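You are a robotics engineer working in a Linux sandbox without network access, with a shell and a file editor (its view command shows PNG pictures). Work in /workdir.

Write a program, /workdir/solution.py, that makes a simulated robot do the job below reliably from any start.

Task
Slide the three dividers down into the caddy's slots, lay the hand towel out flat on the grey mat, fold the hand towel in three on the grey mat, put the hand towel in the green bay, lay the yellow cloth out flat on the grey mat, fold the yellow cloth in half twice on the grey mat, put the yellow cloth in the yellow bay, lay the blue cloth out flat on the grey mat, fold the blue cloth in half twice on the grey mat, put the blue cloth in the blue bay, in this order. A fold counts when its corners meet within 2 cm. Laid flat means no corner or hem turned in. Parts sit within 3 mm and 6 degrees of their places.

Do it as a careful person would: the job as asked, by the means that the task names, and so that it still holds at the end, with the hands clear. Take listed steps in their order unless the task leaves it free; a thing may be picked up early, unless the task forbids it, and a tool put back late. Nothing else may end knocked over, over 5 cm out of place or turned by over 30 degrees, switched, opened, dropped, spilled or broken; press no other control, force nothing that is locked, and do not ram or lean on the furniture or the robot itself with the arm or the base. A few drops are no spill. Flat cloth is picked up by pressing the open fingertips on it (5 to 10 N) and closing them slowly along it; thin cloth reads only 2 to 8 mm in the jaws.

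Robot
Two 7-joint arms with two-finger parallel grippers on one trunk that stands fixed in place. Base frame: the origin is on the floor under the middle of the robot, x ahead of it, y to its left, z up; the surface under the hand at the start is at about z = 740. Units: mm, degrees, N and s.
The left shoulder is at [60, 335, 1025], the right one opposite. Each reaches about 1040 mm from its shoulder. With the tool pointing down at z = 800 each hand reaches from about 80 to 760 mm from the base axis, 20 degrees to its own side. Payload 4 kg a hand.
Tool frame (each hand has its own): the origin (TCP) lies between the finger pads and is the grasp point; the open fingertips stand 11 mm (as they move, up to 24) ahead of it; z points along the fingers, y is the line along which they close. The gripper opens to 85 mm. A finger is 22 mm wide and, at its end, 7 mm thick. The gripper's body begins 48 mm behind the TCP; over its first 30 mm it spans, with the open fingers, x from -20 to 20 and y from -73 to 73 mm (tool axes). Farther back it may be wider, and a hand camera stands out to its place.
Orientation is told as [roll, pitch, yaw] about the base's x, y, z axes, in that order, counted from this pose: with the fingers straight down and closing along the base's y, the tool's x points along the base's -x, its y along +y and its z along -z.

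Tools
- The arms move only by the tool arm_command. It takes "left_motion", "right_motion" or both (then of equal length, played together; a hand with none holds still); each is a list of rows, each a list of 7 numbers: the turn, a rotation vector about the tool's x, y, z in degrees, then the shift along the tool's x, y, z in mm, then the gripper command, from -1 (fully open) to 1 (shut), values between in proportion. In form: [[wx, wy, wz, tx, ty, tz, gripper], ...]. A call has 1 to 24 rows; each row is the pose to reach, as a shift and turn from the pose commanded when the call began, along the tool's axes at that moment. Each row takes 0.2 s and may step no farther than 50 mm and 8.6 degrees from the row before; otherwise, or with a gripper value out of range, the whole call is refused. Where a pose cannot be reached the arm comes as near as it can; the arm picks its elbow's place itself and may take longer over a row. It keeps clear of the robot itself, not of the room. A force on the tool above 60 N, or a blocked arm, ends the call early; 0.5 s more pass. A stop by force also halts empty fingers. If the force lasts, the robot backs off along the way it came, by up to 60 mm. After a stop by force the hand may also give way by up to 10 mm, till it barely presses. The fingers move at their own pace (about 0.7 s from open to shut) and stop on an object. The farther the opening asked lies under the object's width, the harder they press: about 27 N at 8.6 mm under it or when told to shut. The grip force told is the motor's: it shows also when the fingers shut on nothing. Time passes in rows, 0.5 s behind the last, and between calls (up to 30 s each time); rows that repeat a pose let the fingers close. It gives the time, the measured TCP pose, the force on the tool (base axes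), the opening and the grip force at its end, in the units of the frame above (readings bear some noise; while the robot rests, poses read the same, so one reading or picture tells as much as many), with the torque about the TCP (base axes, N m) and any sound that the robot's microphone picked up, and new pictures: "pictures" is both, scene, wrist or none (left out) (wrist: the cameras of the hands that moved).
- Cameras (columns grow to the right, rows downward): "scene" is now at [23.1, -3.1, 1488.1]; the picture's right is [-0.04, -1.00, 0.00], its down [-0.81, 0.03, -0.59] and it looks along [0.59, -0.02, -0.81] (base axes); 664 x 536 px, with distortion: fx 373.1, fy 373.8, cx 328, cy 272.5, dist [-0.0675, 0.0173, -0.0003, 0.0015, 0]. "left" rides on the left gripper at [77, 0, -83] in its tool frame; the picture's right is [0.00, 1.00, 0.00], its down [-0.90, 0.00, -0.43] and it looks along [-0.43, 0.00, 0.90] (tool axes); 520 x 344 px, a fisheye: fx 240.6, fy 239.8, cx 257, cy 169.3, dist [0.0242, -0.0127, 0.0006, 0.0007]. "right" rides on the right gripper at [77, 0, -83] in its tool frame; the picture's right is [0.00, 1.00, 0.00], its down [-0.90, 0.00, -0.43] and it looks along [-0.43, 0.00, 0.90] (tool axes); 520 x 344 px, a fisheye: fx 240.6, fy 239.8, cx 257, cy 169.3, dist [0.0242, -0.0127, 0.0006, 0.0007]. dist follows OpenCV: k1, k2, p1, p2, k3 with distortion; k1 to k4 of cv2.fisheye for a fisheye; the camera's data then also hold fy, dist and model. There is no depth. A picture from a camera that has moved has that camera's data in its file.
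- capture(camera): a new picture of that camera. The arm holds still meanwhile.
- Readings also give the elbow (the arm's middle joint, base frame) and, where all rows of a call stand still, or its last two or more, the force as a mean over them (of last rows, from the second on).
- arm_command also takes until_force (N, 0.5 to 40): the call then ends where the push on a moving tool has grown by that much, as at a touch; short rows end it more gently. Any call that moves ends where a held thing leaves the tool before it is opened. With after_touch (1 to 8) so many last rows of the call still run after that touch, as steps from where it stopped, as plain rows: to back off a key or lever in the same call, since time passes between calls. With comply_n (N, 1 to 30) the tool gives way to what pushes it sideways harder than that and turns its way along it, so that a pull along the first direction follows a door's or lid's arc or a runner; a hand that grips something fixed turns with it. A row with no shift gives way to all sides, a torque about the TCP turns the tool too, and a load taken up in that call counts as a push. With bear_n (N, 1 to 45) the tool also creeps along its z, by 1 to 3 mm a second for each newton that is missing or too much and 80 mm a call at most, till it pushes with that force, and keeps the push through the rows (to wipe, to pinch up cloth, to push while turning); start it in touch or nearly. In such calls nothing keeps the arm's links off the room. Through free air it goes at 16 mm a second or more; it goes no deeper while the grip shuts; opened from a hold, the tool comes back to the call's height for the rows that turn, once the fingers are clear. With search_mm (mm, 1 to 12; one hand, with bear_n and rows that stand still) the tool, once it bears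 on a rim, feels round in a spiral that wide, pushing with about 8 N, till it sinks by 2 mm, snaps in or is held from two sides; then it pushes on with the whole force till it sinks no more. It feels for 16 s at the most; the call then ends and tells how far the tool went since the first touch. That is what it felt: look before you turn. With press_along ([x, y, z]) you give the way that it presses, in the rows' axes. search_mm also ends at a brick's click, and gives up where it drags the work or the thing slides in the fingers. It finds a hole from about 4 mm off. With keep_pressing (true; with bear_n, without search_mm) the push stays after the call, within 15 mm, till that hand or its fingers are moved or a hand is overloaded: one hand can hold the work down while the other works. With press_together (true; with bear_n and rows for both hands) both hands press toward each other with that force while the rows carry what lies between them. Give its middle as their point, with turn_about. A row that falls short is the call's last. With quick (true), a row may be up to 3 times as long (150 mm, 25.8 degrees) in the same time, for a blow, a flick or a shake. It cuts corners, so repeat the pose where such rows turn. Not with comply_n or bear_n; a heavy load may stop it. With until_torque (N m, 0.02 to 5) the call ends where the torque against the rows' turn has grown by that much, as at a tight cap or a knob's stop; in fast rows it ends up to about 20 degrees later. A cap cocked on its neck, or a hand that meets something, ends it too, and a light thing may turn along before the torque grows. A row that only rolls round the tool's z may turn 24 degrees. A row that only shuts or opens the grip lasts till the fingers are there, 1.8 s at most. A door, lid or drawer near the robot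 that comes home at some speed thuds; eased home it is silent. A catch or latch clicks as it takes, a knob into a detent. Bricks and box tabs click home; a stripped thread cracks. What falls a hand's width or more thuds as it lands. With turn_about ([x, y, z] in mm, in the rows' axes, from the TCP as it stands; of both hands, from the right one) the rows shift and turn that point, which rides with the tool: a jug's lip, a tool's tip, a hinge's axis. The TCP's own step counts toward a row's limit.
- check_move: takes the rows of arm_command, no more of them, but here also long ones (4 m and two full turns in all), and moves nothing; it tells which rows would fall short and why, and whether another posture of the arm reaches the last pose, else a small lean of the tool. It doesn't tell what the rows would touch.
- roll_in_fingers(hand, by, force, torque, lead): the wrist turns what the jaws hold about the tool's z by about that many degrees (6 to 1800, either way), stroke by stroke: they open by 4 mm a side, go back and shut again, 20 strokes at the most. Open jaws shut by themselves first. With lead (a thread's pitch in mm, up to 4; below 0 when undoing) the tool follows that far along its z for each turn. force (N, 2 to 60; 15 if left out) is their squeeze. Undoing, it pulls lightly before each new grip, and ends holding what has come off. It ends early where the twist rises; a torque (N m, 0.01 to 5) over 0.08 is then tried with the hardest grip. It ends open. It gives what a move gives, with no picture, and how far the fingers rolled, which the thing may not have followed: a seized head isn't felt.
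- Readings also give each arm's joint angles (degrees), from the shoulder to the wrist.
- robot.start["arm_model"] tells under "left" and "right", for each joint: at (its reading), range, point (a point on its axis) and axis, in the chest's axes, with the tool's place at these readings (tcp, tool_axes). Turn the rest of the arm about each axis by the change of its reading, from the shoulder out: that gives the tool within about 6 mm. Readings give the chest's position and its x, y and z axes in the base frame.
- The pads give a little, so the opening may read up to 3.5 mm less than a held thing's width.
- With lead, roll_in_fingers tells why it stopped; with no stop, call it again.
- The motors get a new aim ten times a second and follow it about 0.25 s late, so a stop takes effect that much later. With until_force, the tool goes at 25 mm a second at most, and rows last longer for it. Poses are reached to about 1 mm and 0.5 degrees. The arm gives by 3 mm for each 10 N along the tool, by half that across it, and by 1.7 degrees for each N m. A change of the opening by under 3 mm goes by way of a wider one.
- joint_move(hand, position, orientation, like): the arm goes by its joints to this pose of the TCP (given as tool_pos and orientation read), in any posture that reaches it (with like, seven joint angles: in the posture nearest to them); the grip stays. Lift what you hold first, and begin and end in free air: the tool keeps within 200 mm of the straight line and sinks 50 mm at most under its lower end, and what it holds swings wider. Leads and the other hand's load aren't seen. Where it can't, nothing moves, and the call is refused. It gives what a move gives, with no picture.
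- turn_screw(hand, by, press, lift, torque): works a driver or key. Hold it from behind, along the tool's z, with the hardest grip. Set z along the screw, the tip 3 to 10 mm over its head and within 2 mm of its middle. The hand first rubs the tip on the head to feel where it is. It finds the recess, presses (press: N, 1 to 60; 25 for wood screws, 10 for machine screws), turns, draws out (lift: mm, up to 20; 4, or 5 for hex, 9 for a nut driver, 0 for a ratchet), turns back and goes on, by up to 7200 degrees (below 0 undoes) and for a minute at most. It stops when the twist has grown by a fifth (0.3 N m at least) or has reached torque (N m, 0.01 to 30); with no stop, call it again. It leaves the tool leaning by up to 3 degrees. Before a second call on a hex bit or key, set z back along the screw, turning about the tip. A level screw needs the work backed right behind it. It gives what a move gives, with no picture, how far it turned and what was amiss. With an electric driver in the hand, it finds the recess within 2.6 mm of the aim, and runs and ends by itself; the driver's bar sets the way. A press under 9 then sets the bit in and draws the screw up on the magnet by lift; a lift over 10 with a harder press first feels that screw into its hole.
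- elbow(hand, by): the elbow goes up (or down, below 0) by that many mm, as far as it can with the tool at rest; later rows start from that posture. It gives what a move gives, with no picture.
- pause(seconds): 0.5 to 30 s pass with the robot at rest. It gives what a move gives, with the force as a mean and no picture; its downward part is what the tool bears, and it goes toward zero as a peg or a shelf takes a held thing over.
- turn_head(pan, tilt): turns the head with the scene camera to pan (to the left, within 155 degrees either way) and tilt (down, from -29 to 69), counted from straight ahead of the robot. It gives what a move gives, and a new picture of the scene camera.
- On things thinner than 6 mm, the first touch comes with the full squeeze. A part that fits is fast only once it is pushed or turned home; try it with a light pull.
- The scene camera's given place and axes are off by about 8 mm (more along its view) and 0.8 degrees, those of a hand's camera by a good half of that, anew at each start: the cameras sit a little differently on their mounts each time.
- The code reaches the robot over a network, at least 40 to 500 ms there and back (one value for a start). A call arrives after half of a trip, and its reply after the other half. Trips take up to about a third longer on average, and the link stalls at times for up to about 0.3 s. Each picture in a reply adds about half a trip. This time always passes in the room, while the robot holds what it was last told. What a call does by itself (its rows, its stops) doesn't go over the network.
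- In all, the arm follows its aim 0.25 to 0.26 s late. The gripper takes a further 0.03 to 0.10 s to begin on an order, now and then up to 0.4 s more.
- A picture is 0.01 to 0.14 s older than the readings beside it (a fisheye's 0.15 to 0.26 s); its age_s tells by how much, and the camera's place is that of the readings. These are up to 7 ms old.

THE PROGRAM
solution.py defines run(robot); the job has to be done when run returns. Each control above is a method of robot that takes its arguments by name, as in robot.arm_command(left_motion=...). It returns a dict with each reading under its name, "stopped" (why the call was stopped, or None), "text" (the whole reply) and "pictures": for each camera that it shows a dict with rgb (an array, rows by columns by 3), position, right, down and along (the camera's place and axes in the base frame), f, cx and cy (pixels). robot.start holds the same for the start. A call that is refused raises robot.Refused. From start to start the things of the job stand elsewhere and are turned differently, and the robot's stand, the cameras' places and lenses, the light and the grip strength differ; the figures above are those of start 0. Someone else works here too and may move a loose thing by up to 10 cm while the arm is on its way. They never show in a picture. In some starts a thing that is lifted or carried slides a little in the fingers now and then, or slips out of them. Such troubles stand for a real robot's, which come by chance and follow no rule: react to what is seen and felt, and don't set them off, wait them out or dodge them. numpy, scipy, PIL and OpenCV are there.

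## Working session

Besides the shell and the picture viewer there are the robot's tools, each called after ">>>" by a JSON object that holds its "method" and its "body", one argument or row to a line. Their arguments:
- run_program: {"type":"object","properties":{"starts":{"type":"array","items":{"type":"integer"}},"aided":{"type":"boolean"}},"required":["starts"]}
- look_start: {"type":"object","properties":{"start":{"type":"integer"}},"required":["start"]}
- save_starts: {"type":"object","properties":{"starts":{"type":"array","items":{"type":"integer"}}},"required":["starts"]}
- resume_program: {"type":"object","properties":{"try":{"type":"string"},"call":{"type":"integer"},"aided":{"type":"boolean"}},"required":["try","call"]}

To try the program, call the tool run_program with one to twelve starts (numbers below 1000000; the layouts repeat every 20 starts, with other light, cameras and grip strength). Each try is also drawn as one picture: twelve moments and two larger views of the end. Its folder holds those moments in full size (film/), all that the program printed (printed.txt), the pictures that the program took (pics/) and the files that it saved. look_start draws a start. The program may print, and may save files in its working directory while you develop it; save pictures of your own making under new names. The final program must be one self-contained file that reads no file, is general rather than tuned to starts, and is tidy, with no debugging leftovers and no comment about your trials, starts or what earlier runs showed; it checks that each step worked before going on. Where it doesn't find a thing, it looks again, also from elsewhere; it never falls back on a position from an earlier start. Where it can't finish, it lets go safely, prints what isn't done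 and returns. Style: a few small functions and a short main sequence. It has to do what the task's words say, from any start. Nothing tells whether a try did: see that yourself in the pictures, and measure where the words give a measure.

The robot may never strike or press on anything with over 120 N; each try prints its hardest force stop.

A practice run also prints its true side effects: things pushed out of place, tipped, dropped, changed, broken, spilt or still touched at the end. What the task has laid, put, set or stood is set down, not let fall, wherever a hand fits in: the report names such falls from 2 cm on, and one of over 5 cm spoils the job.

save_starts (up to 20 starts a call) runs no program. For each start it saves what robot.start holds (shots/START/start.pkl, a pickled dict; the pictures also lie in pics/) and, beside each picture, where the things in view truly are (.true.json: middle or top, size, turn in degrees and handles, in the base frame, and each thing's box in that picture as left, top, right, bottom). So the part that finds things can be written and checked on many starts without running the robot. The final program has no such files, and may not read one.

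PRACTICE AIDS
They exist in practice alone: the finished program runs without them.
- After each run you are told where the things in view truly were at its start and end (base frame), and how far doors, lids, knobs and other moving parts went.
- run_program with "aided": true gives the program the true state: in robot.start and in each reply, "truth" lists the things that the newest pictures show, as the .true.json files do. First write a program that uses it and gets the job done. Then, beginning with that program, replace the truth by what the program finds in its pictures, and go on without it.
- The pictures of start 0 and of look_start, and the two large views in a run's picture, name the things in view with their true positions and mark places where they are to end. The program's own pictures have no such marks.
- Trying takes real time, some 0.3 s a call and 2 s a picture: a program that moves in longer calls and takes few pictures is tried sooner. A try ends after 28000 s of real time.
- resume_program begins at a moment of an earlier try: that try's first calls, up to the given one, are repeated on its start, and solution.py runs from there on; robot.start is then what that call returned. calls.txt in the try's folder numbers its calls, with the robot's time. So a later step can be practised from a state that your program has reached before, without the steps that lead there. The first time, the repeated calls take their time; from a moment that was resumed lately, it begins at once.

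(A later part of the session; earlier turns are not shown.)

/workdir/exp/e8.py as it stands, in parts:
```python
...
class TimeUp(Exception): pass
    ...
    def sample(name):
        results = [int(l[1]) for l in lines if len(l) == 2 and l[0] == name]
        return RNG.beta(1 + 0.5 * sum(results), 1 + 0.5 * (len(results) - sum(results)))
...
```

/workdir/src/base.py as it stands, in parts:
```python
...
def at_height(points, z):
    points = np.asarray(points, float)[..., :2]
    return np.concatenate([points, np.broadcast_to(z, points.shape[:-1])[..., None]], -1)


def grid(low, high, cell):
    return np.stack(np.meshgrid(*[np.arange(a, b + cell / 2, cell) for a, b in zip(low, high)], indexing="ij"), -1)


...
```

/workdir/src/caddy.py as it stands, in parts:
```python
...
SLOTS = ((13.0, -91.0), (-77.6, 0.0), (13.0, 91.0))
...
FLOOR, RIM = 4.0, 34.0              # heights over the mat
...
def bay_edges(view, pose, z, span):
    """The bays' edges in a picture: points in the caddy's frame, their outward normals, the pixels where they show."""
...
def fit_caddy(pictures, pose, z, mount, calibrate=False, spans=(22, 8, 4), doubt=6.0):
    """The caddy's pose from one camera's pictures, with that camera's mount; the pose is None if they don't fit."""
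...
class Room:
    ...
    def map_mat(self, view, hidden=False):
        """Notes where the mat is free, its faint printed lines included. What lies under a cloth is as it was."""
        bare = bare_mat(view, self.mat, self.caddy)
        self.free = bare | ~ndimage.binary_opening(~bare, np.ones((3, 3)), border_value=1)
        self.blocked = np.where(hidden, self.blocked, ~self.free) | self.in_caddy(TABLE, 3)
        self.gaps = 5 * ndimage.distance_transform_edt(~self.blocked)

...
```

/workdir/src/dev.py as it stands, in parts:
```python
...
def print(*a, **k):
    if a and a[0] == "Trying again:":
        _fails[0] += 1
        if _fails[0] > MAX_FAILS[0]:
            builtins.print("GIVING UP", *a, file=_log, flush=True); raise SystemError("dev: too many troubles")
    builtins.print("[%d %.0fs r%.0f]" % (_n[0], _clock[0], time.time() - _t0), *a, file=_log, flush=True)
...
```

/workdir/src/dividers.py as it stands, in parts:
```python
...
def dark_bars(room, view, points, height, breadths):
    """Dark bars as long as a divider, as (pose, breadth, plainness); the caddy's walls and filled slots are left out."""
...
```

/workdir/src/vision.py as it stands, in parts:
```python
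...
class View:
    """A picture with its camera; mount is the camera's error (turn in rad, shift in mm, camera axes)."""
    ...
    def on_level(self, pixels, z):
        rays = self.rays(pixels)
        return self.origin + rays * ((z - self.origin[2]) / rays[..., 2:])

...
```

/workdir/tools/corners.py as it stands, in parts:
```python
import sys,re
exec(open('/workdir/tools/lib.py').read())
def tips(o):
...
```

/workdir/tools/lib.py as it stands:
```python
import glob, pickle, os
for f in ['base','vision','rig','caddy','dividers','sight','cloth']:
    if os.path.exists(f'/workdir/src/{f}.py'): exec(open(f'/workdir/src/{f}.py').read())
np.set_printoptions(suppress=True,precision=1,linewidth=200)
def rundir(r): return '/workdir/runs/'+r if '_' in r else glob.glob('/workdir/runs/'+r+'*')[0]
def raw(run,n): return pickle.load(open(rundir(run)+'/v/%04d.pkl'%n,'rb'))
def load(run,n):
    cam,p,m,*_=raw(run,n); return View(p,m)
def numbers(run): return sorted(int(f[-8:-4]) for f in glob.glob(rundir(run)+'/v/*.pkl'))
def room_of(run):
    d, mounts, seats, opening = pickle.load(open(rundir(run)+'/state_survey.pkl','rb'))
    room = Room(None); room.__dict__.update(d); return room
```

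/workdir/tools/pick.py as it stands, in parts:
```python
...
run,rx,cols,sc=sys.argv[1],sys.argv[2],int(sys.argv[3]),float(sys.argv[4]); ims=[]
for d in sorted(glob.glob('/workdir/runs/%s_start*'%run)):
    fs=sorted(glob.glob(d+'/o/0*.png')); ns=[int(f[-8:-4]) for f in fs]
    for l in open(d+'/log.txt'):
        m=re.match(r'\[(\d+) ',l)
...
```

View /workdir/view/m.png

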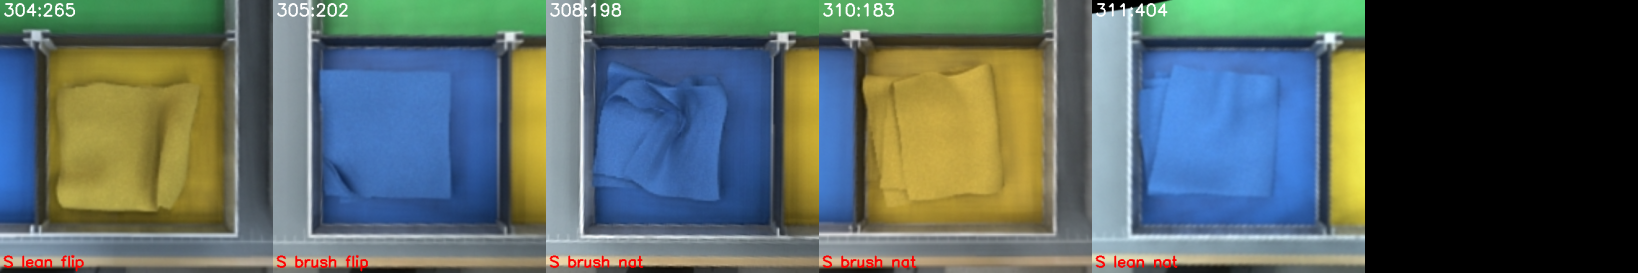

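```bash
cd /workdir && cat > /tmp/a3.py <<'EOF'
exec(open('/workdir/tools/lib.py').read())
import re
tiles=[]
for run in ('018','019'):
  for d in sorted(glob.glob('/workdir/runs/%s_start*'%run)):
    L=open(d+'/log.txt').read().split('\n'); r=d.split('/')[-1]
    for i,l in enumerate(L):
        m=re.match(r'\[(\d+) .*SEEN green after (F3.*?) \[(.*?)\].* at \[(.*?)\]',l)
        if m:
            v=load(r,int(m[1])); mid=np.array(m[4].split(),float); pts=grid(mid-(150,90),mid+(150,90),1.0)
            im=v.sample(v.rgb,at_height(pts,749))[::-1,::-1]; g=np.log(im[...,1]+4.); g=np.clip(128+700*(ndimage.gaussian_filter(g,0.7)-ndimage.gaussian_filter(g,6)),0,255).astype(np.uint8)
            im=cv2.cvtColor(g,cv2.COLOR_GRAY2BGR); s=[float(x) for x in m[3].split()]
            p=next(x for x in L[i::-1] if 'PINCH' in x); w=re.findall(r"'(\w)\w+': \(\[([\d.]+),.*?\], ([\d.]+)\)",p)
            cv2.putText(im,'%s %s %.0f %.0f'%(r[-3:],m[2][3:],s[0],s[2]),(3,14),0,0.5,(0,0,255),1); cv2.putText(im,' '.join(a+b[:3]+':'+c for a,b,c in w),(3,296),0,0.5,(255,0,0),1); tiles.append(im)
tiles+=[tiles[0]*0]*(-len(tiles)%10)
cv2.imwrite('/workdir/view/m.png',np.vstack([np.hstack(tiles[i:i+10]) for i in range(0,len(tiles),10)]))
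fs=sorted(glob.glob('/workdir/runs/019_start*/o/rep*.png')); ims=[cv2.resize(cv2.imread(f),None,fx=0.68,fy=0.68,interpolation=cv2.INTER_AREA) for f in fs]; ims+=[ims[0]*0]*(-len(ims)%6)
cv2.imwrite('/workdir/view/m2.png',np.vstack([np.hstack(ims[i:i+6]) for i in range(0,len(ims),6)]))
EOF
python3 /tmp/a3.py
```

```text
(no output)
```

View /workdir/view/m.png

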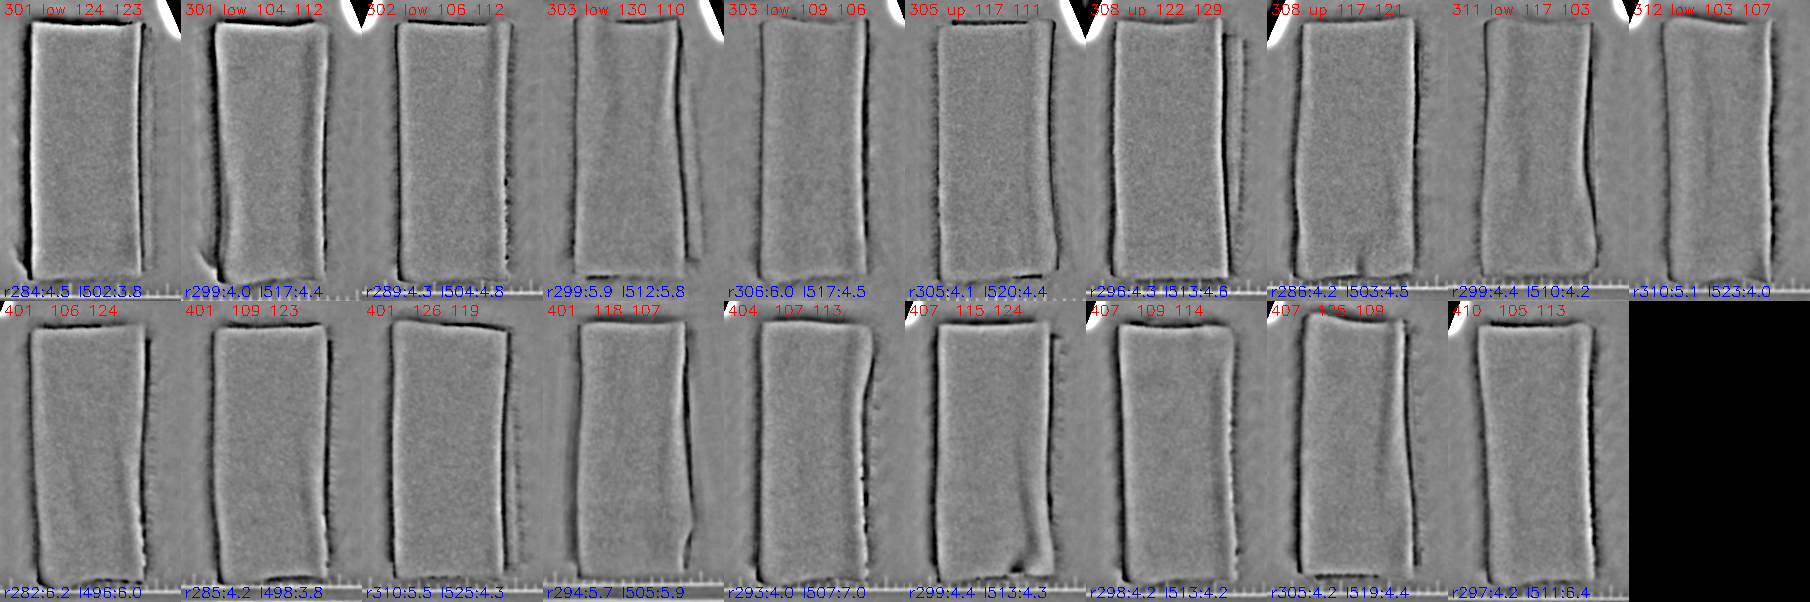

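View /workdir/view/m2.png

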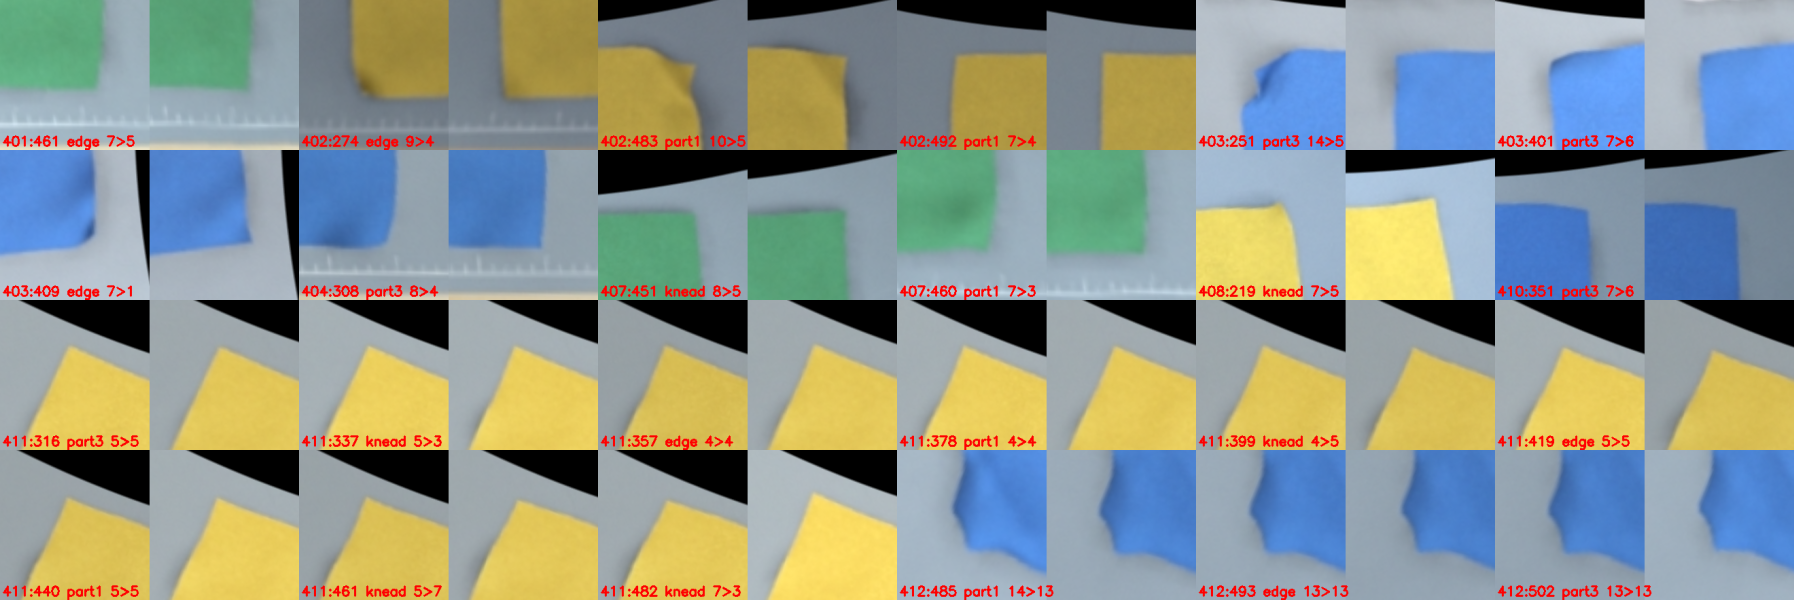

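```bash
cd /workdir && cat src/dividers.py; grep -v BAYVIEW runs/019_start406/log.txt | sed -n 1,32p | cut -c1-200
```

```text
# ---------------------------------------------------------------- the dividers

PLATE = np.array([86.0, 15.0])      # half the length and half the height of a divider
PLATE_GRASP = 24.0                  # the TCP's height over a held divider's middle
LEAN = 15.0                         # the hand leans along a divider by so much, which gives its camera a view of the caddy
PLATE_CARRY = 60.0                  # the height of a carried divider's lower edge over the mat
HANDY = np.array([420.0, 120.0])    # both hands work easily about here


def easiest(hand, poses):
    return min(poses, key=lambda pose: strain(hand, pose) + 0.01 * abs(wind(hand, pose) - 170))


def slot_frame(caddy, slot):
    """A slot's pose, with its yaw pointing at the post."""
    return np.array([*placed(caddy, slot[:2]), caddy[2] + bearing(POST - slot[:2])])


def bar_plainness(light, points, pose, breadth):
    """By what share a bar is darker than what lies beside it, all along, and than what lies beyond its ends.

    One end will do for a bar that is just as broad as a divider is high.
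    """
    def at(u, v):
        return lookup(light, points, placed(pose, np.stack(np.broadcast_arrays(u, v), -1)))

    along, ends = np.linspace(-76, 76, 20), np.array([-1.0, 1.0])
    beside = np.minimum(at(along, breadth / 2 + 4), at(along, -breadth / 2 - 4))
    beyond = 1.3 * (1 - np.median(at(along, 0)) / at(94 * ends, 0))
    return min(np.percentile(1 - at(along, 0) / beside, 30), beyond.max() if 28 < breadth < 31 else beyond.min())


def dark_bars(room, view, points, height, breadths):
    """Dark bars as long as a divider, as (pose, breadth, plainness); the caddy's walls and filled slots are left out."""
    def bar(p, breadth):
        u, v = np.moveaxis(np.abs(p), -1, 0)
        inside, beside = (u < 86) & (v < breadth / 2), (u < 100) & (v < breadth / 2 + 8)
        return inside - (beside & ~inside) * 0.8 * inside.sum() / (beside & ~inside).sum()

    usable = view.clear.copy()
    for spot in room.walls():
        post = [at_height(spot + (u, v), room.mat + z) for u in (-7, 7) for v in (-7, 7) for z in (0, RIM + 2)]
        cv2.fillConvexPoly(usable, cv2.convexHull(np.int32(view.project(post))), 0)
    level, cell = at_height(points, room.mat + height), points[1, 0, 0] - points[0, 0, 0]
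    light = view.sample(lightness(view.rgb), level, 1)
    vivid = light + view.sample(np.ptp(view.rgb, axis=-1) * np.float32(0.7), level)
    dark = np.clip((darkness(light, cell) - 0.22) / 0.3, 0, 1) * view.sample(usable, level) * room.on_mat(points)
    found = [matches(dark, points, lambda p: bar(p, breadth), (104, 104), range(0, 180, 3)) for breadth in breadths]
    bars = []
    for _ in range(8):
        (pose, score), breadth = max(zip((peak(points, *maps) for maps in found), breadths), key=lambda f: f[0][1])
        if score < 0.2:
            break
        for scores, turns in found:
            scores[(np.abs(local(pose, points)) < (130, 22)).all(-1) & (np.abs(wrap(turns - pose[2], 180)) < 20)] = 0
        pose, half, _ = fit_box(dark, points, pose, np.array([86.5, breadth / 2]), give=(0, 1))
        bars.append((pose, 2 * abs(half[1]), bar_plainness(vivid, points, pose, 2 * abs(half[1]))))
    return sorted(bars, key=lambda bar: -bar[2])


def bars_below(room, hand, spot):
    """Looks straight down on a spot. Gives the view and the bars in it that may be dividers, standing or fallen."""
    rig, points = room.rig, grid(spot[:2] - 150, spot[:2] + 150, 1.5)
    poses = [rig.overlook(hand, at_height(spot, room.mat + 20), 250, yaw, pitch) for yaw in (spot[2], spot[2] + 180) for pitch in (0, 10)]
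    rig.travel({hand: easiest(hand, poses)}, room.mat + 110, opening=OPEN, rest=1)
    view = rig.look(hand)
    return view, ([bar for bar in dark_bars(room, view, points, RIM - 2, (5, 14)) if bar[1] < 20 and bar[2] > 0.08]
                  + [bar for bar in dark_bars(room, view, points, 8, (28,)) if 20 < bar[1] < 38 and bar[2] > 0.3])


def look_at_bar(room, hand, guess):
    """Looks straight down on a divider near guess. Gives its pose and its breadth, or None.

    A fallen one comes first, unless a standing one leaves no room for the fingers. A faint bar must show its face from aside.
    """
    def aside(bar):
        return abs(local(bar[0], view.origin)[1])

    def stands(bar):
        return bar[1] < 11 + 0.14 * aside(bar)

    def rank(bar):
        hemmed = any(stands(near) and (np.abs(local(bar[0], near[0])) < (120, 60)).all() for near in bars)
        return aside(bar) + (0 if stands(bar) else 200 if hemmed else -200)

    def shows_face(pose):
        beside = bars_below(room, hand, np.array([*placed(pose, (0, 40)), pose[2]]))[1]
        return any(bar[2] > 0.33 and (np.abs(local(pose, bar[0])) < (25, 12)).all() for bar in beside)

    for _ in range(4):
        view, bars = bars_below(room, hand, guess)
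        bars = [bar for bar in bars if bar[2] > 0.22] or [bar for bar in bars[:1] if stands(bar) and shows_face(bar[0])]
        if not bars:
            return None
        pose, breadth, _ = min(bars, key=rank)
        if (np.abs(local(pose, guess)) < (25, 10)).all():
            return pose, breadth
        guess = pose
    return None


def find_divider(room, hints):
    """A divider that is not home yet: the hand to take it with, its pose and its breadth seen from above."""
    view = room.rig.look("scene")
    room.map_mat(view)
    guesses = [bar[0] for bar in dark_bars(room, view, grid((200, -500), (950, 700), 2.5), 17, (12, 26))[:3]]
    for guess in hints + guesses + [np.array([*placed(room.caddy, mid), room.caddy[2] + 90]) for mid, _ in BAYS.values()]:
        hand = min(HANDS, key=lambda h: length(guess[:2] - SHOULDER[h][:2]))
        room.park(other(hand))
        found = look_at_bar(room, hand, guess)
        if found:
            return hand, *found
    raise Trouble("no divider is to be seen")


def holding_pose(hand, pose, z, lean):
    """A hand's pose for an upright divider with its middle at pose and z, leaning along it toward the shoulder."""
    yaws = (pose[2], pose[2] + 180)
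    return easiest(hand, [np.array([*(pose[:2] + 0.4 * lean * heading(yaw)), z + PLATE_GRASP, 0, lean, yaw]) for yaw in yaws])


def holds_divider(rig, hand):
    return rig.holds(hand) and 1.5 < rig.width(hand) < 6


def holds_edges(rig, hand):
    return rig.holds(hand) and 25 < rig.width(hand) < 33


def clamp_bar(room, hand, pose, wish):
    """Straddles a fallen divider about so far along it, feels for what it lies on and shuts; anything else is let go again."""
    def crowding(along):
        return ((np.abs(local(pose, np.vstack([room.walls(), placed(room.caddy, POST)])) - (along, 0)) < (24, 43)).all(1)).sum()

    rig, along = room.rig, min(range(-60, 61, 10), key=lambda along: abs(along - wish) + 200 * crowding(along))
    above = easiest(hand, [np.array([*placed(pose, (along, 0)), room.mat + 85, 0, 0, yaw]) for yaw in (pose[2], pose[2] + 180)])
    rig.move({hand: above}, opening=46)
    rig.move({hand: shifted(above, dz=-72)}, speed=25, until_force=3)
    rig.grip([hand], 0, rows=8, bear_n=2)
    if not holds_divider(rig, hand) and not holds_edges(rig, hand):
        rig.grip([hand], 46)
    rig.move({hand: shifted(rig.pose(hand), dz=42)}, speed=60)


def pull_bar(room, hand, pose):
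    """Takes a standing divider by its faces and draws it up; anything else is let go again."""
    rig, hold = room.rig, holding_pose(hand, pose, room.mat + FLOOR + PLATE[1], LEAN)
    rig.move({hand: shifted(hold, dz=28)}, opening=26)
    if not rig.move({hand: hold}, speed=25, until_force=5):
        rig.grip([hand], 0, rows=4)
    if not holds_divider(rig, hand):
        rig.grip([hand], 26)
    rig.move({hand: shifted(rig.pose(hand), dz=42)}, speed=100)


def lay_bar(room, hand, spot):
    """Lays a divider that is held by its edges flat on the free mat, along x."""
    rig = room.rig
    above = easiest(hand, [np.array([*spot, room.mat + 60, 0, 0, yaw]) for yaw in (0, 180)])
    if not rig.travel({hand: above}, room.mat + 85, speed=150):
        rig.move({hand: shifted(above, dz=-45)}, speed=25, until_force=3)
    rig.grip([hand], 46)
    rig.move({hand: shifted(rig.pose(hand), dz=60)})


def hand_over(room, pose):
    """The left hand lifts a divider that lies flat along x by its edges, and the right one takes it by its faces."""
    rig = room.rig
    pose = np.array([*pose[:2], wrap(pose[2], 180)])
    clamp_bar(room, "left", pose, 50)
    if not holds_edges(rig, "left"):
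        raise Trouble("the fallen divider was missed")
    slant = np.sqrt(0.5)
    middle = at_height(pose[:2], room.mat + 60)
    giver = np.array([*middle + (50, 20.5 * slant, 20.5 * slant), 45, 0, 180])
    taker = np.array([*middle + (-10, -PLATE_GRASP * slant, PLATE_GRASP * slant), 45, 0, 0])
    ready = shifted(taker, dy=-35, dz=35)
    if rig.move({"left": giver}, speed=100):
        raise Trouble("the fallen divider slipped")
    rig.travel({"right": shifted(ready, dy=-50, dz=50)}, room.mat + 140, opening=30)
    rig.move({"right": [ready, taker]}, speed=60)
    rig.grip(["right"], 0, rows=5)
    rig.grip(["left"], 48)
    rig.move({"left": shifted(giver, dy=70, dz=70)}, speed=100)
    room.park("left")
    rig.move({"right": np.array([*middle[:2], room.mat + PLATE_CARRY + 40, 0, 0, 0])}, speed=100)


def take_divider(room, hints):
    """Takes a divider upright, from its holder or from where it fell. Gives the hand."""
    rig = room.rig
    for along in (0, 35, -35, 0):
        room.park(*HANDS)
        if not room.sure:
            room.find_caddy()
        hand, pose, breadth = find_divider(room, hints)
        spot = room.free_spot((125, 70), HANDY)
        if hand == "left" and breadth > 26 and abs(wrap(pose[2], 180)) < 15 and length(pose[:2] - spot) < 160:
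            hand_over(room, pose)
            return "right"
        if breadth < 10:
            pull_bar(room, hand, pose)
        else:
            clamp_bar(room, hand, pose, along)
        if holds_divider(rig, hand):
            return hand
        if holds_edges(rig, hand):
            lay_bar(room, hand, spot)
            hints = []
    raise Trouble("a divider could not be taken up")


def plate_in_plane(view, frame, z):
    """A divider in the upright plane through frame: how far along it, how high and at what slope, and how plainly."""
    def rim(p):
        beyond = (np.abs(p) - PLATE).max(-1) - 0.5
        return np.where(np.abs(beyond) < 5, -np.sign(beyond), 0)

    points = grid((-160, -50), (160, 50), 1.0)
    light = view.sample(lightness(view.rgb), at_height(placed(frame, points * [1, 0]), z + points[..., 1]), 1)
    dark = np.clip((darkness(light, 1.0) - 0.1) / 0.45, 0, 1)
    rough, _ = peak(points, *matches(dark, points, rim, (95, 60), range(-24, 25, 2)))
    pose, _, contrast = fit_box(dark, points, rough, PLATE + 0.7)
    return pose + [0, z, 0], contrast


def side_views(room, hand, frame, height):
    """Poses from which a hand's camera sees the faces of a divider that stands at frame."""
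    return [room.rig.overlook(hand, at_height(placed([*frame[:2], yaw], (0, side * 175)), room.mat + height), 215, yaw)
            for yaw in (frame[2], frame[2] + 180) for side in (-1, 1)]


def carry_divider(room, hand, frame):
    rig = room.rig
    hover = holding_pose(hand, frame, room.mat + PLATE_CARRY + PLATE[1], LEAN * (rig.pose(hand)[4] > LEAN / 2))
    if not holds_divider(rig, hand) or rig.travel({hand: hover}, hover[2], speed=160, rest=1) or not holds_divider(rig, hand):
        raise Trouble("the divider is not in the fingers")


def inspect_grasp(room, hand):
    """Shows the held divider to the other hand. Gives the TCP's place in its frame and the pitch that levels it."""
    rig, watcher = room.rig, other(hand)
    carry_divider(room, hand, np.array([*room.free_spot((125, 70), HANDY), 0]))
    now = rig.pose(hand)
    frame = now[[0, 1, 5]]
    poses = [pose for pose in side_views(room, watcher, frame, PLATE_CARRY - 15) if (pose[1] - now[1]) * SIDE[watcher] > 0]
    rig.travel({watcher: easiest(watcher, poses)}, room.mat + 130, opening=OPEN, rest=1)
    seen, contrast = plate_in_plane(rig.look(watcher), frame, now[2] - PLATE_GRASP)
    room.park(watcher)
    if contrast < 0.3:
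        raise Trouble("the divider is not seen in the hand")
    return local(seen, (0, now[2])), now[4] + seen[2]


def push_in(room, hand, slot, grasp, overshoot):
    """Tips one end of the held divider into its slot, slides it up to the post, levels it and pushes it home."""
    def carrying(along, z, slope):
        """The hand's pose that has the divider's middle so far toward the post, at z, with that end sloping up."""
        ahead, up = placed([0, z, facing * slope], grasp[0])
        spot = placed(frame, (along + facing * ahead, 0))
        return np.array([*spot, up, 0, grasp[1] - facing * slope, frame[2] + 90 - 90 * facing])

    rig = room.rig
    carry_divider(room, hand, slot_frame(room.caddy, slot))
    room.sight_caddy(hand)
    frame = slot_frame(room.caddy, slot)
    facing = np.sign(heading(rig.pose(hand)[5]) @ heading(frame[2]))
    home, rim = room.mat + FLOOR + PLATE[1], room.mat + RIM + PLATE[1]
    rig.move({hand: carrying(-3, rim + 9, -3)}, speed=60)
    stopped = rig.move({hand: [carrying(-3, rim - 0.5, -3), carrying(overshoot, rim - 0.5, -3),
                               carrying(overshoot, rim - 4, 0), carrying(0, rim - 8, 0)]}, speed=14, rest=2)
    if not stopped and rig.force(hand)[2] < 6:
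        rig.move({hand: carrying(0, home - 5, 0)}, speed=20, until_force=12)
        if rig.pose(hand)[2] < carrying(0, home + 4, 0)[2]:
            rig.grip([hand], 24)
    rig.move({hand: shifted(rig.pose(hand), dz=50)}, speed=60, rest=1)
    if rig.opening[hand] == 0:
        raise Trouble("the divider did not go in")


def seated(room, hand, slot):
    """Whether a hand's camera shows a divider level and at the bottom of this slot."""
    frame, home = slot_frame(room.caddy, slot), room.mat + FLOOR + PLATE[1]
    pose = min(side_views(room, hand, frame, FLOOR + PLATE[1]),
               key=lambda p: 10 * strain(hand, p) + length(p[:2] - room.caddy[:2]) + abs(wrap(p[5] - room.rig.pose(hand)[5])))
    room.rig.travel({hand: pose}, room.mat + 110, opening=OPEN, rest=1)
    view = room.sight_caddy(hand)
    (_, z, slope), contrast = plate_in_plane(view, slot_frame(room.caddy, slot), home)
    return contrast > 0.22 and abs(z - home) < 3.5 and abs(slope) < 1.6


def fit_divider(room, slot):
    """Puts a divider into a slot; one that may have stuck there or slipped on the way is looked for first."""
    hand, hints = "left", []
    for overshoot in (1.0, 2.0, 0.0, 1.0, 3.0, -1.0) * 2:
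        try:
            if not holds_divider(room.rig, hand):
                hand = take_divider(room, hints)
            grasp = inspect_grasp(room, hand)
            if not room.sure:
                room.find_caddy()
            hints = [slot_frame(room.caddy, slot)]
            push_in(room, hand, slot, grasp, overshoot)
            if seated(room, hand, slot):
                return room.filled.append(slot)
        except Trouble as trouble:
            print("Trying again:", trouble)
            if room.rig.opening[hand] == 0:
                hints = [room.rig.pose(hand)[[0, 1, 5]], *hints]
    raise Trouble("a slot is still empty")
[32 96s r191] STATE survey
[35 110s r226] look_at_bar (array([668.1, 365. ,  83.2]), np.float64(4.6994684498253765))
[42 127s r244] plate_in_plane (array([ -7.4, 815.8,   0.3]), np.float32(0.64755154))
[52 151s r278] plate_in_plane (array([ -0.6, 760. ,  -0. ]), np.float32(0.3502739))
[52 151s r278] seated True
[56 165s r309] look_at_bar (array([629.3, 369.9,  82.8]), np.float64(4.61575554655247))
[63 181s r321] plate_in_plane (array([ -4.8, 812.5,   0.2]), np.float32(0.646929))
[65 190s r328] STOP stopped in row 10 (left hand): the held thing left the tool; the commanded pose is now the measured one
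[65 190s r328] Trying again: the divider is not in the fingers
[73 211s r355] look_at_bar None
[75 215s r361] look_at_bar None
[78 226s r376] look_at_bar (array([704.3, 360. ,  82.7]), np.float64(4.513469928154949))
[83 236s r383] STOP stopped in row 2 (left hand): the held thing left the tool; the commanded pose is now the measured one
[91 253s r411] look_at_bar None
[93 257s r417] look_at_bar None
[96 267s r427] look_at_bar (array([704.2, 359.9,  82.5]), np.float64(4.468185338659324))
[103 283s r442] plate_in_plane (array([ -7.3, 811.7,   0.6]), np.float32(0.6656219))
[113 307s r475] plate_in_plane (array([ -6.9, 759.1,   0.8]), np.float32(0.5391706))
[113 307s r475] seated True
[117 322s r498] look_at_bar None
[120 335s r513] look_at_bar None
[122 342s r525] look_at_bar None
[125 353s r537] look_at_bar None
[127 357s r545] look_at_bar None
[129 362s r553] look_at_bar None
[129 362s r553] Trying again: no divider is to be seen
[133 374s r570] look_at_bar None
[136 386s r590] look_at_bar None
[138 395s r602] look_at_bar None
[141 406s r615] look_at_bar None
[143 410s r624] look_at_bar None
[145 415s r631] look_at_bar None
```

```bash
cd /workdir && cat > /tmp/a4.py <<'EOF'
exec(open('/workdir/tools/lib.py').read())
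run='019_start406'; room=room_of(run); room.filled=list(SLOTS[:2]); ims=[]
for n in [n for n in numbers(run) if 66<=n<=75 or 114<=n<=121]:
    cam,p,*_=raw(run,n); v=load(run,n)
    if cam=='scene':
        room.map_mat(v); print(n,[(b[0].round(),round(b[1],1),round(b[2],2)) for b in dark_bars(room,v,grid((200,-500),(950,700),2.5),17,(12,26))[:5]])
    else:
        spot=v.on_level(np.array([257.,150]),750)[:2]; points=grid(spot-150,spot+150,1.5)
        print(n,cam,spot.round(),[(b[0].round(),round(b[1],1),round(b[2],2)) for b in dark_bars(room,v,points,RIM-2,(5,14))],[(b[0].round(),round(b[1],1),round(b[2],2)) for b in dark_bars(room,v,points,8,(28,))])
    im=cv2.resize(v.rgb[...,::-1],(520,344)); cv2.putText(im,str(n),(5,20),0,0.7,(0,0,255),2); ims.append(im)
ims=ims[:6]; cv2.imwrite('/workdir/view/m.png',np.vstack([np.hstack(ims[:3]),np.hstack(ims[3:6])]))
EOF
python3 /tmp/a4.py
```

```text
69 [(array([704., 357.,  82.]), np.float64(25.1), np.float32(0.65)), (array([397.,  65., 174.]), np.float64(28.4), np.float32(0.37)), (array([ 380., -373.,   -0.]), np.float64(20.0), np.float32(0.04)), (array([ 540., -450.,   98.]), np.float64(19.2), np.float32(0.03)), (array([624., 113.,  90.]), np.float64(14.0), np.float32(-0.02))]
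71 right [348. -76.] [(array([420.,  38., 174.]), np.float64(5.2), np.float32(0.13)), (array([412.,  61., 174.]), np.float64(5.4), np.float32(0.02)), (array([389.,  -3.,  -0.]), np.float64(4.7), np.float32(-1.37))] [(array([405.,  63., 174.]), np.float64(30.8), np.float32(-0.01))]
73 right [370.   4.] [(array([412.,  47., 174.]), np.float64(4.9), np.float32(0.08)), (array([415.,  69., 174.]), np.float64(5.3), np.float32(0.01)), (array([392.,   4.,  -0.]), np.float64(6.9), np.float32(-0.72))] [(array([410.,  65., 174.]), np.float64(29.5), np.float32(0.3))]
75 right [ 337. -165.] [] []
115 [(array([397.,  65., 174.]), np.float64(28.2), np.float32(0.37)), (array([ 541., -451.,   98.]), np.float64(19.4), np.float32(0.06)), (array([624., 113.,  90.]), np.float64(14.5), np.float32(0.06)), (array([ 380., -373.,   -0.]), np.float64(20.0), np.float32(0.04)), (array([ 528., -374.,   -0.]), np.float64(20.0), np.float32(-0.11))]
117 left [364.  69.] [(array([423.,  54., 174.]), np.float64(6.0), np.float32(0.02)), (array([425.,  75., 175.]), np.float64(5.1), np.float32(0.01))] [(array([411.,  66., 174.]), np.float64(29.3), np.float32(0.27)), (array([411.,  66.,  -6.]), np.float64(29.3), np.float32(0.27))]
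120 right [ 351. -371.] [(array([ 357., -380.,   -0.]), np.float64(8.1), np.float32(0.03)), (array([ 352., -389.,  158.]), np.float64(13.2), np.float32(-0.18)), (array([ 438., -392.,   -0.]), np.float64(4.5), np.float32(-0.27)), (array([ 357., -358.,   -0.]), np.float64(6.1), np.float32(-0.44)), (array([ 429., -389.,   20.]), np.float64(16.1), np.float32(-0.44)), (array([ 422., -362.,   -0.]), np.float64(14.0), np.float32(-0.63)), (array([ 467., -384.,  160.]), np.float64(5.3), np.float32(-1.24)), (array([ 328., -384.,   19.]), np.float64(10.0), np.float32(-4.73))] [(array([ 349., -405.,    0.]), np.float64(27.0), np.float32(-0.14)), (array([ 336., -385.,  162.]), np.float64(21.7), np.float32(-0.23)), (array([ 416., -390.,   18.]), np.float64(32.3), np.float32(-0.36)), (array([ 445., -360.,  159.]), np.float64(34.2), np.float32(-0.58)), (array([ 340., -369.,   -0.]), np.float64(31.5), np.float32(-0.63)), (array([ 414., -370.,   -0.]), np.float64(31.9), np.float32(-0.68)), (array([ 369., -406.,  142.]), np.float64(18.0), np.float32(-0.96)), (array([ 291., -379.,   10.]), np.float64(36.6), np.float32(-4.87))]
```

View /workdir/view/m.png

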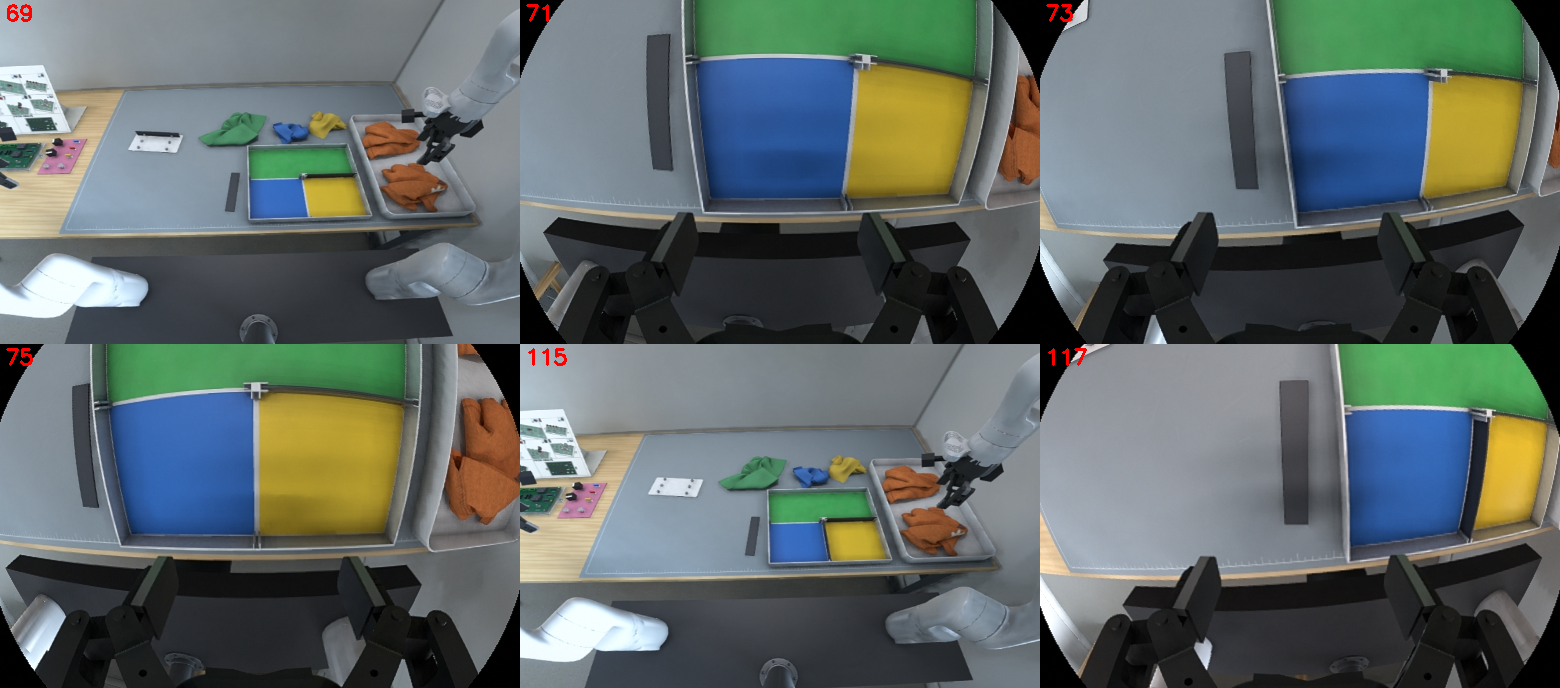

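```bash
cd /workdir && cat > /tmp/a5.py <<'EOF'
exec(open('/workdir/tools/lib.py').read())
import re,sys
for run in sys.argv[1:]:
  for d in sorted(glob.glob('/workdir/runs/%s_start*'%run)):
    r=d.split('/')[-1]; room=room_of(r); L=open(d+'/log.txt').read().split('\n'); seen=set()
    for l in L:
        if 'seated True' in l: room.filled.append(SLOTS[len(room.filled)])
        m=re.match(r'\[(\d+) .*look_at_bar (.*)',l)
        if m and int(m[1])<150:
            n=int(m[1]); v=load(r,n); spot=v.on_level(np.array([257.,129]),760)[:2]; points=grid(spot-150,spot+150,1.5)
            b=[(b[0].round().tolist(),round(b[1],1),round(float(b[2]),2)) for b in dark_bars(room,v,points,8,(28,)) if b[2]>0.03 and 20<b[1]<38]
            if b: print(r[-3:],n,b,re.sub(r'np.float64|array','',m[2])[:34])
EOF
(python3 /tmp/a5.py 019 > /tmp/o19.txt &  python3 /tmp/a5.py 017 > /tmp/o17.txt; wait); cat /tmp/o19.txt /tmp/o17.txt | sed 's/np.float64//g' | cut -c1-170; grep -h -B3 -A3 "caddy is not where" runs/019_start401/log.txt runs/019_start409/log.txt runs/019_start411/log.txt | cut -c1-150
```

```text
406 73 [([410.0, 65.0, 174.0], (29.5), 0.3)] None
406 91 [([410.0, 65.0, 174.0], (29.5), 0.29)] None
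406 117 [([411.0, 66.0, 174.0], (29.4), 0.27)] None
406 122 [([592.0, -381.0, 180.0], (31.5), 0.12), ([607.0, -381.0, -0.0], (32.1), 0.1)] None
406 133 [([409.0, 67.0, -6.0], (29.2), 0.29), ([409.0, 67.0, 174.0], (29.2), 0.29), ([409.0, 67.0, 174.0], (29.2), 0.29)] None
406 138 [([609.0, -381.0, -1.0], (32.0), 0.08)] None
406 149 [([410.0, 66.0, 174.0], (29.4), 0.26), ([410.0, 66.0, 174.0], (29.4), 0.26), ([410.0, 66.0, -6.0], (29.4), 0.26)] None
412 56 [([711.0, 399.0, 102.0], (20.3), 0.11)] (([629.2, 381.7, 101.7]), (5.16353
412 92 [([418.0, -34.0, 107.0], (32.2), 0.2), ([418.0, -34.0, 107.0], (32.2), 0.2)] None
412 94 [([416.0, -39.0, 106.0], (33.1), 0.24)] None
412 98 [([418.0, -42.0, 103.0], (30.9), 0.4)] (([417.7, -40.9, 103.5]), (31.0152
412 112 [([422.0, 143.0, -1.0], (28.8), 0.4), ([422.0, 143.0, -1.0], (28.8), 0.4)] (([422.2, 143. ,  -0.9]), (28.8034
301 56 [([710.0, 335.0, 93.0], (20.8), 0.09)] (([626.9, 329.3,  93.8]), (5.21013
304 82 [([574.0, -385.0, 5.0], (31.9), 0.13), ([612.0, -382.0, 4.0], (32.3), 0.13)] None
304 96 [([621.0, -396.0, 0.0], (21.0), 0.1)] None
304 100 [([651.0, -174.0, 111.0], (29.9), 0.1)] None
307 52 [([425.0, -174.0, 121.0], (29.3), 0.59), ([425.0, -174.0, 121.0], (29.3), 0.59)] (([ 425.2, -173.9,  121.1]), (29.2
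307 65 [([433.0, -169.0, 121.0], (29.3), 0.6), ([433.0, -169.0, 121.0], (29.3), 0.6)] (([ 433.5, -169.6,  121.3]), (29.3
307 115 [([389.0, -94.0, 177.0], (29.6), 0.59)] None
307 117 [([389.0, -95.0, 177.0], (29.6), 0.59), ([389.0, -95.0, 177.0], (29.6), 0.59)] None
307 119 [([389.0, -94.0, 177.0], (29.4), 0.6), ([389.0, -94.0, -3.0], (29.4), 0.6)] None
307 122 [([387.0, 119.0, -1.0], (29.0), 0.39), ([387.0, 119.0, -1.0], (29.0), 0.39)] (([387.3, 119.1,  -0.5]), (28.9844
[73 217s r356] seated True
[77 232s r376] look_at_bar (array([623.2, 329.1,  93.3]), np.float64(5.112679674576232))
[84 248s r392] plate_in_plane (array([ -6. , 817.7,   0.2]), np.float32(0.5789732))
[94 274s r424] Trying again: the caddy is not where it was
[99 289s r449] look_at_bar None
[101 293s r454] look_at_bar (array([456.3, -73.9,  89.6]), np.float64(4.8706917857777965))
[108 309s r470] plate_in_plane (array([  0.6, 816.4,  -0.3]), np.float32(0.5446658))
--
[73 217s r361] seated True
[77 233s r381] look_at_bar (array([714.9, 374.6,  83.6]), np.float64(4.528596867896057))
[84 251s r403] plate_in_plane (array([ -6. , 813.1,  -0.2]), np.float32(0.638391))
[94 277s r436] Trying again: the caddy is not where it was
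[99 294s r461] look_at_bar (array([455.6, -68.6,  90. ]), np.float64(4.50000421824568))
[106 310s r480] plate_in_plane (array([ -0. , 816.1,   0.2]), np.float32(0.5717107))
[117 339s r520] plate_in_plane (array([ 74.3, 759.3,   0.3]), np.float32(0.29505527))
--
[530 1420s r2574] PINCH F2 {'left': ([403.0, 229.0, 0.0, -88.0], 5.8), 'right': ([407.0, 137.0, 0.0, -88.0], 4.0)}
[530 1420s r2574] CLASH -5 {'left': ([403.0, 236.0, 774.0, 0.0, -25.0, -88.0], [444.0, 234.0, 776.0, -30.0, -24.0, -90.0]), 'right': ([406.0, 136.0, 7
[535 1434s r2613] SEEN yellow after F2 [127.7 119.7 119.9 127.8] misfit 5.6 share 0.258 at [392. 177.] seams 0.011
[541 1447s r2632] Trying again: the caddy is not where it was
[545 1458s r2647] Trying again: the caddy is not where it was
[549 1468s r2662] Trying again: the caddy is not where it was
[553 1478s r2679] BAYVIEW yellow [ 443.2 -164.5    0.1]
[553 1478s r2679] INBAY yellow None
[553 1478s r2679] NOT-STOWED yellow SR 42 7
```

```bash
cd /workdir && cat > /tmp/a6.py <<'EOF'
exec(open('/workdir/tools/lib.py').read())
import re
ims=[]
for run,n in [('401',94),('409',94),('411',541),('411',545),('411',553),('409',117)]:
    r='019_start'+run; room=room_of(r); cam,p,m,*_=raw(r,n); v=View(p,m); im=np.ascontiguousarray(v.rgb[...,::-1])
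    pose=room.caddy
    for span in (22,8,4):
        e=bay_edges(v,pose,room.mat+FLOOR,span)
        print(run,n,span,len(e[0]) if e else 0, np.abs(e[1]).sum(0) if e else None)
    for px in e[2]: cv2.circle(im,tuple(int(x) for x in px),2,(0,0,255),-1)
    print(fit_caddy([p],room.caddy,room.mat+FLOOR,m)[0],room.caddy)
    ims.append(im)
cv2.imwrite('/workdir/view/m.png',np.vstack([np.hstack(ims[:3]),np.hstack(ims[3:6])]))
EOF
python3 /tmp/a6.py
```

```text
401 94 22 90 [57. 33.]
401 94 8 69 [68.  1.]
401 94 4 67 [51. 16.]
None [ 442.3 -164.8   -0.1]
409 94 22 85 [52. 33.]
409 94 8 51 [46.  5.]
409 94 4 46 [46.  0.]
None [ 441.9 -164.6   -0.2]
411 541 22 133 [69. 64.]
411 541 8 132 [86. 46.]
411 541 4 77 [37. 40.]
None [ 442.1 -165.    -0.1]
411 545 22 145 [80. 65.]
411 545 8 136 [87. 49.]
411 545 4 94 [52. 42.]
None [ 442.1 -165.    -0.1]
411 553 22 147 [81. 66.]
411 553 8 135 [87. 48.]
411 553 4 88 [50. 38.]
[ 443.2 -164.5    0.1] [ 442.1 -165.    -0.1]
409 117 22 143 [66. 77.]
409 117 8 147 [72. 75.]
409 117 4 116 [61. 55.]
[ 443.1 -164.9   -0.1] [ 441.9 -164.6   -0.2]
```

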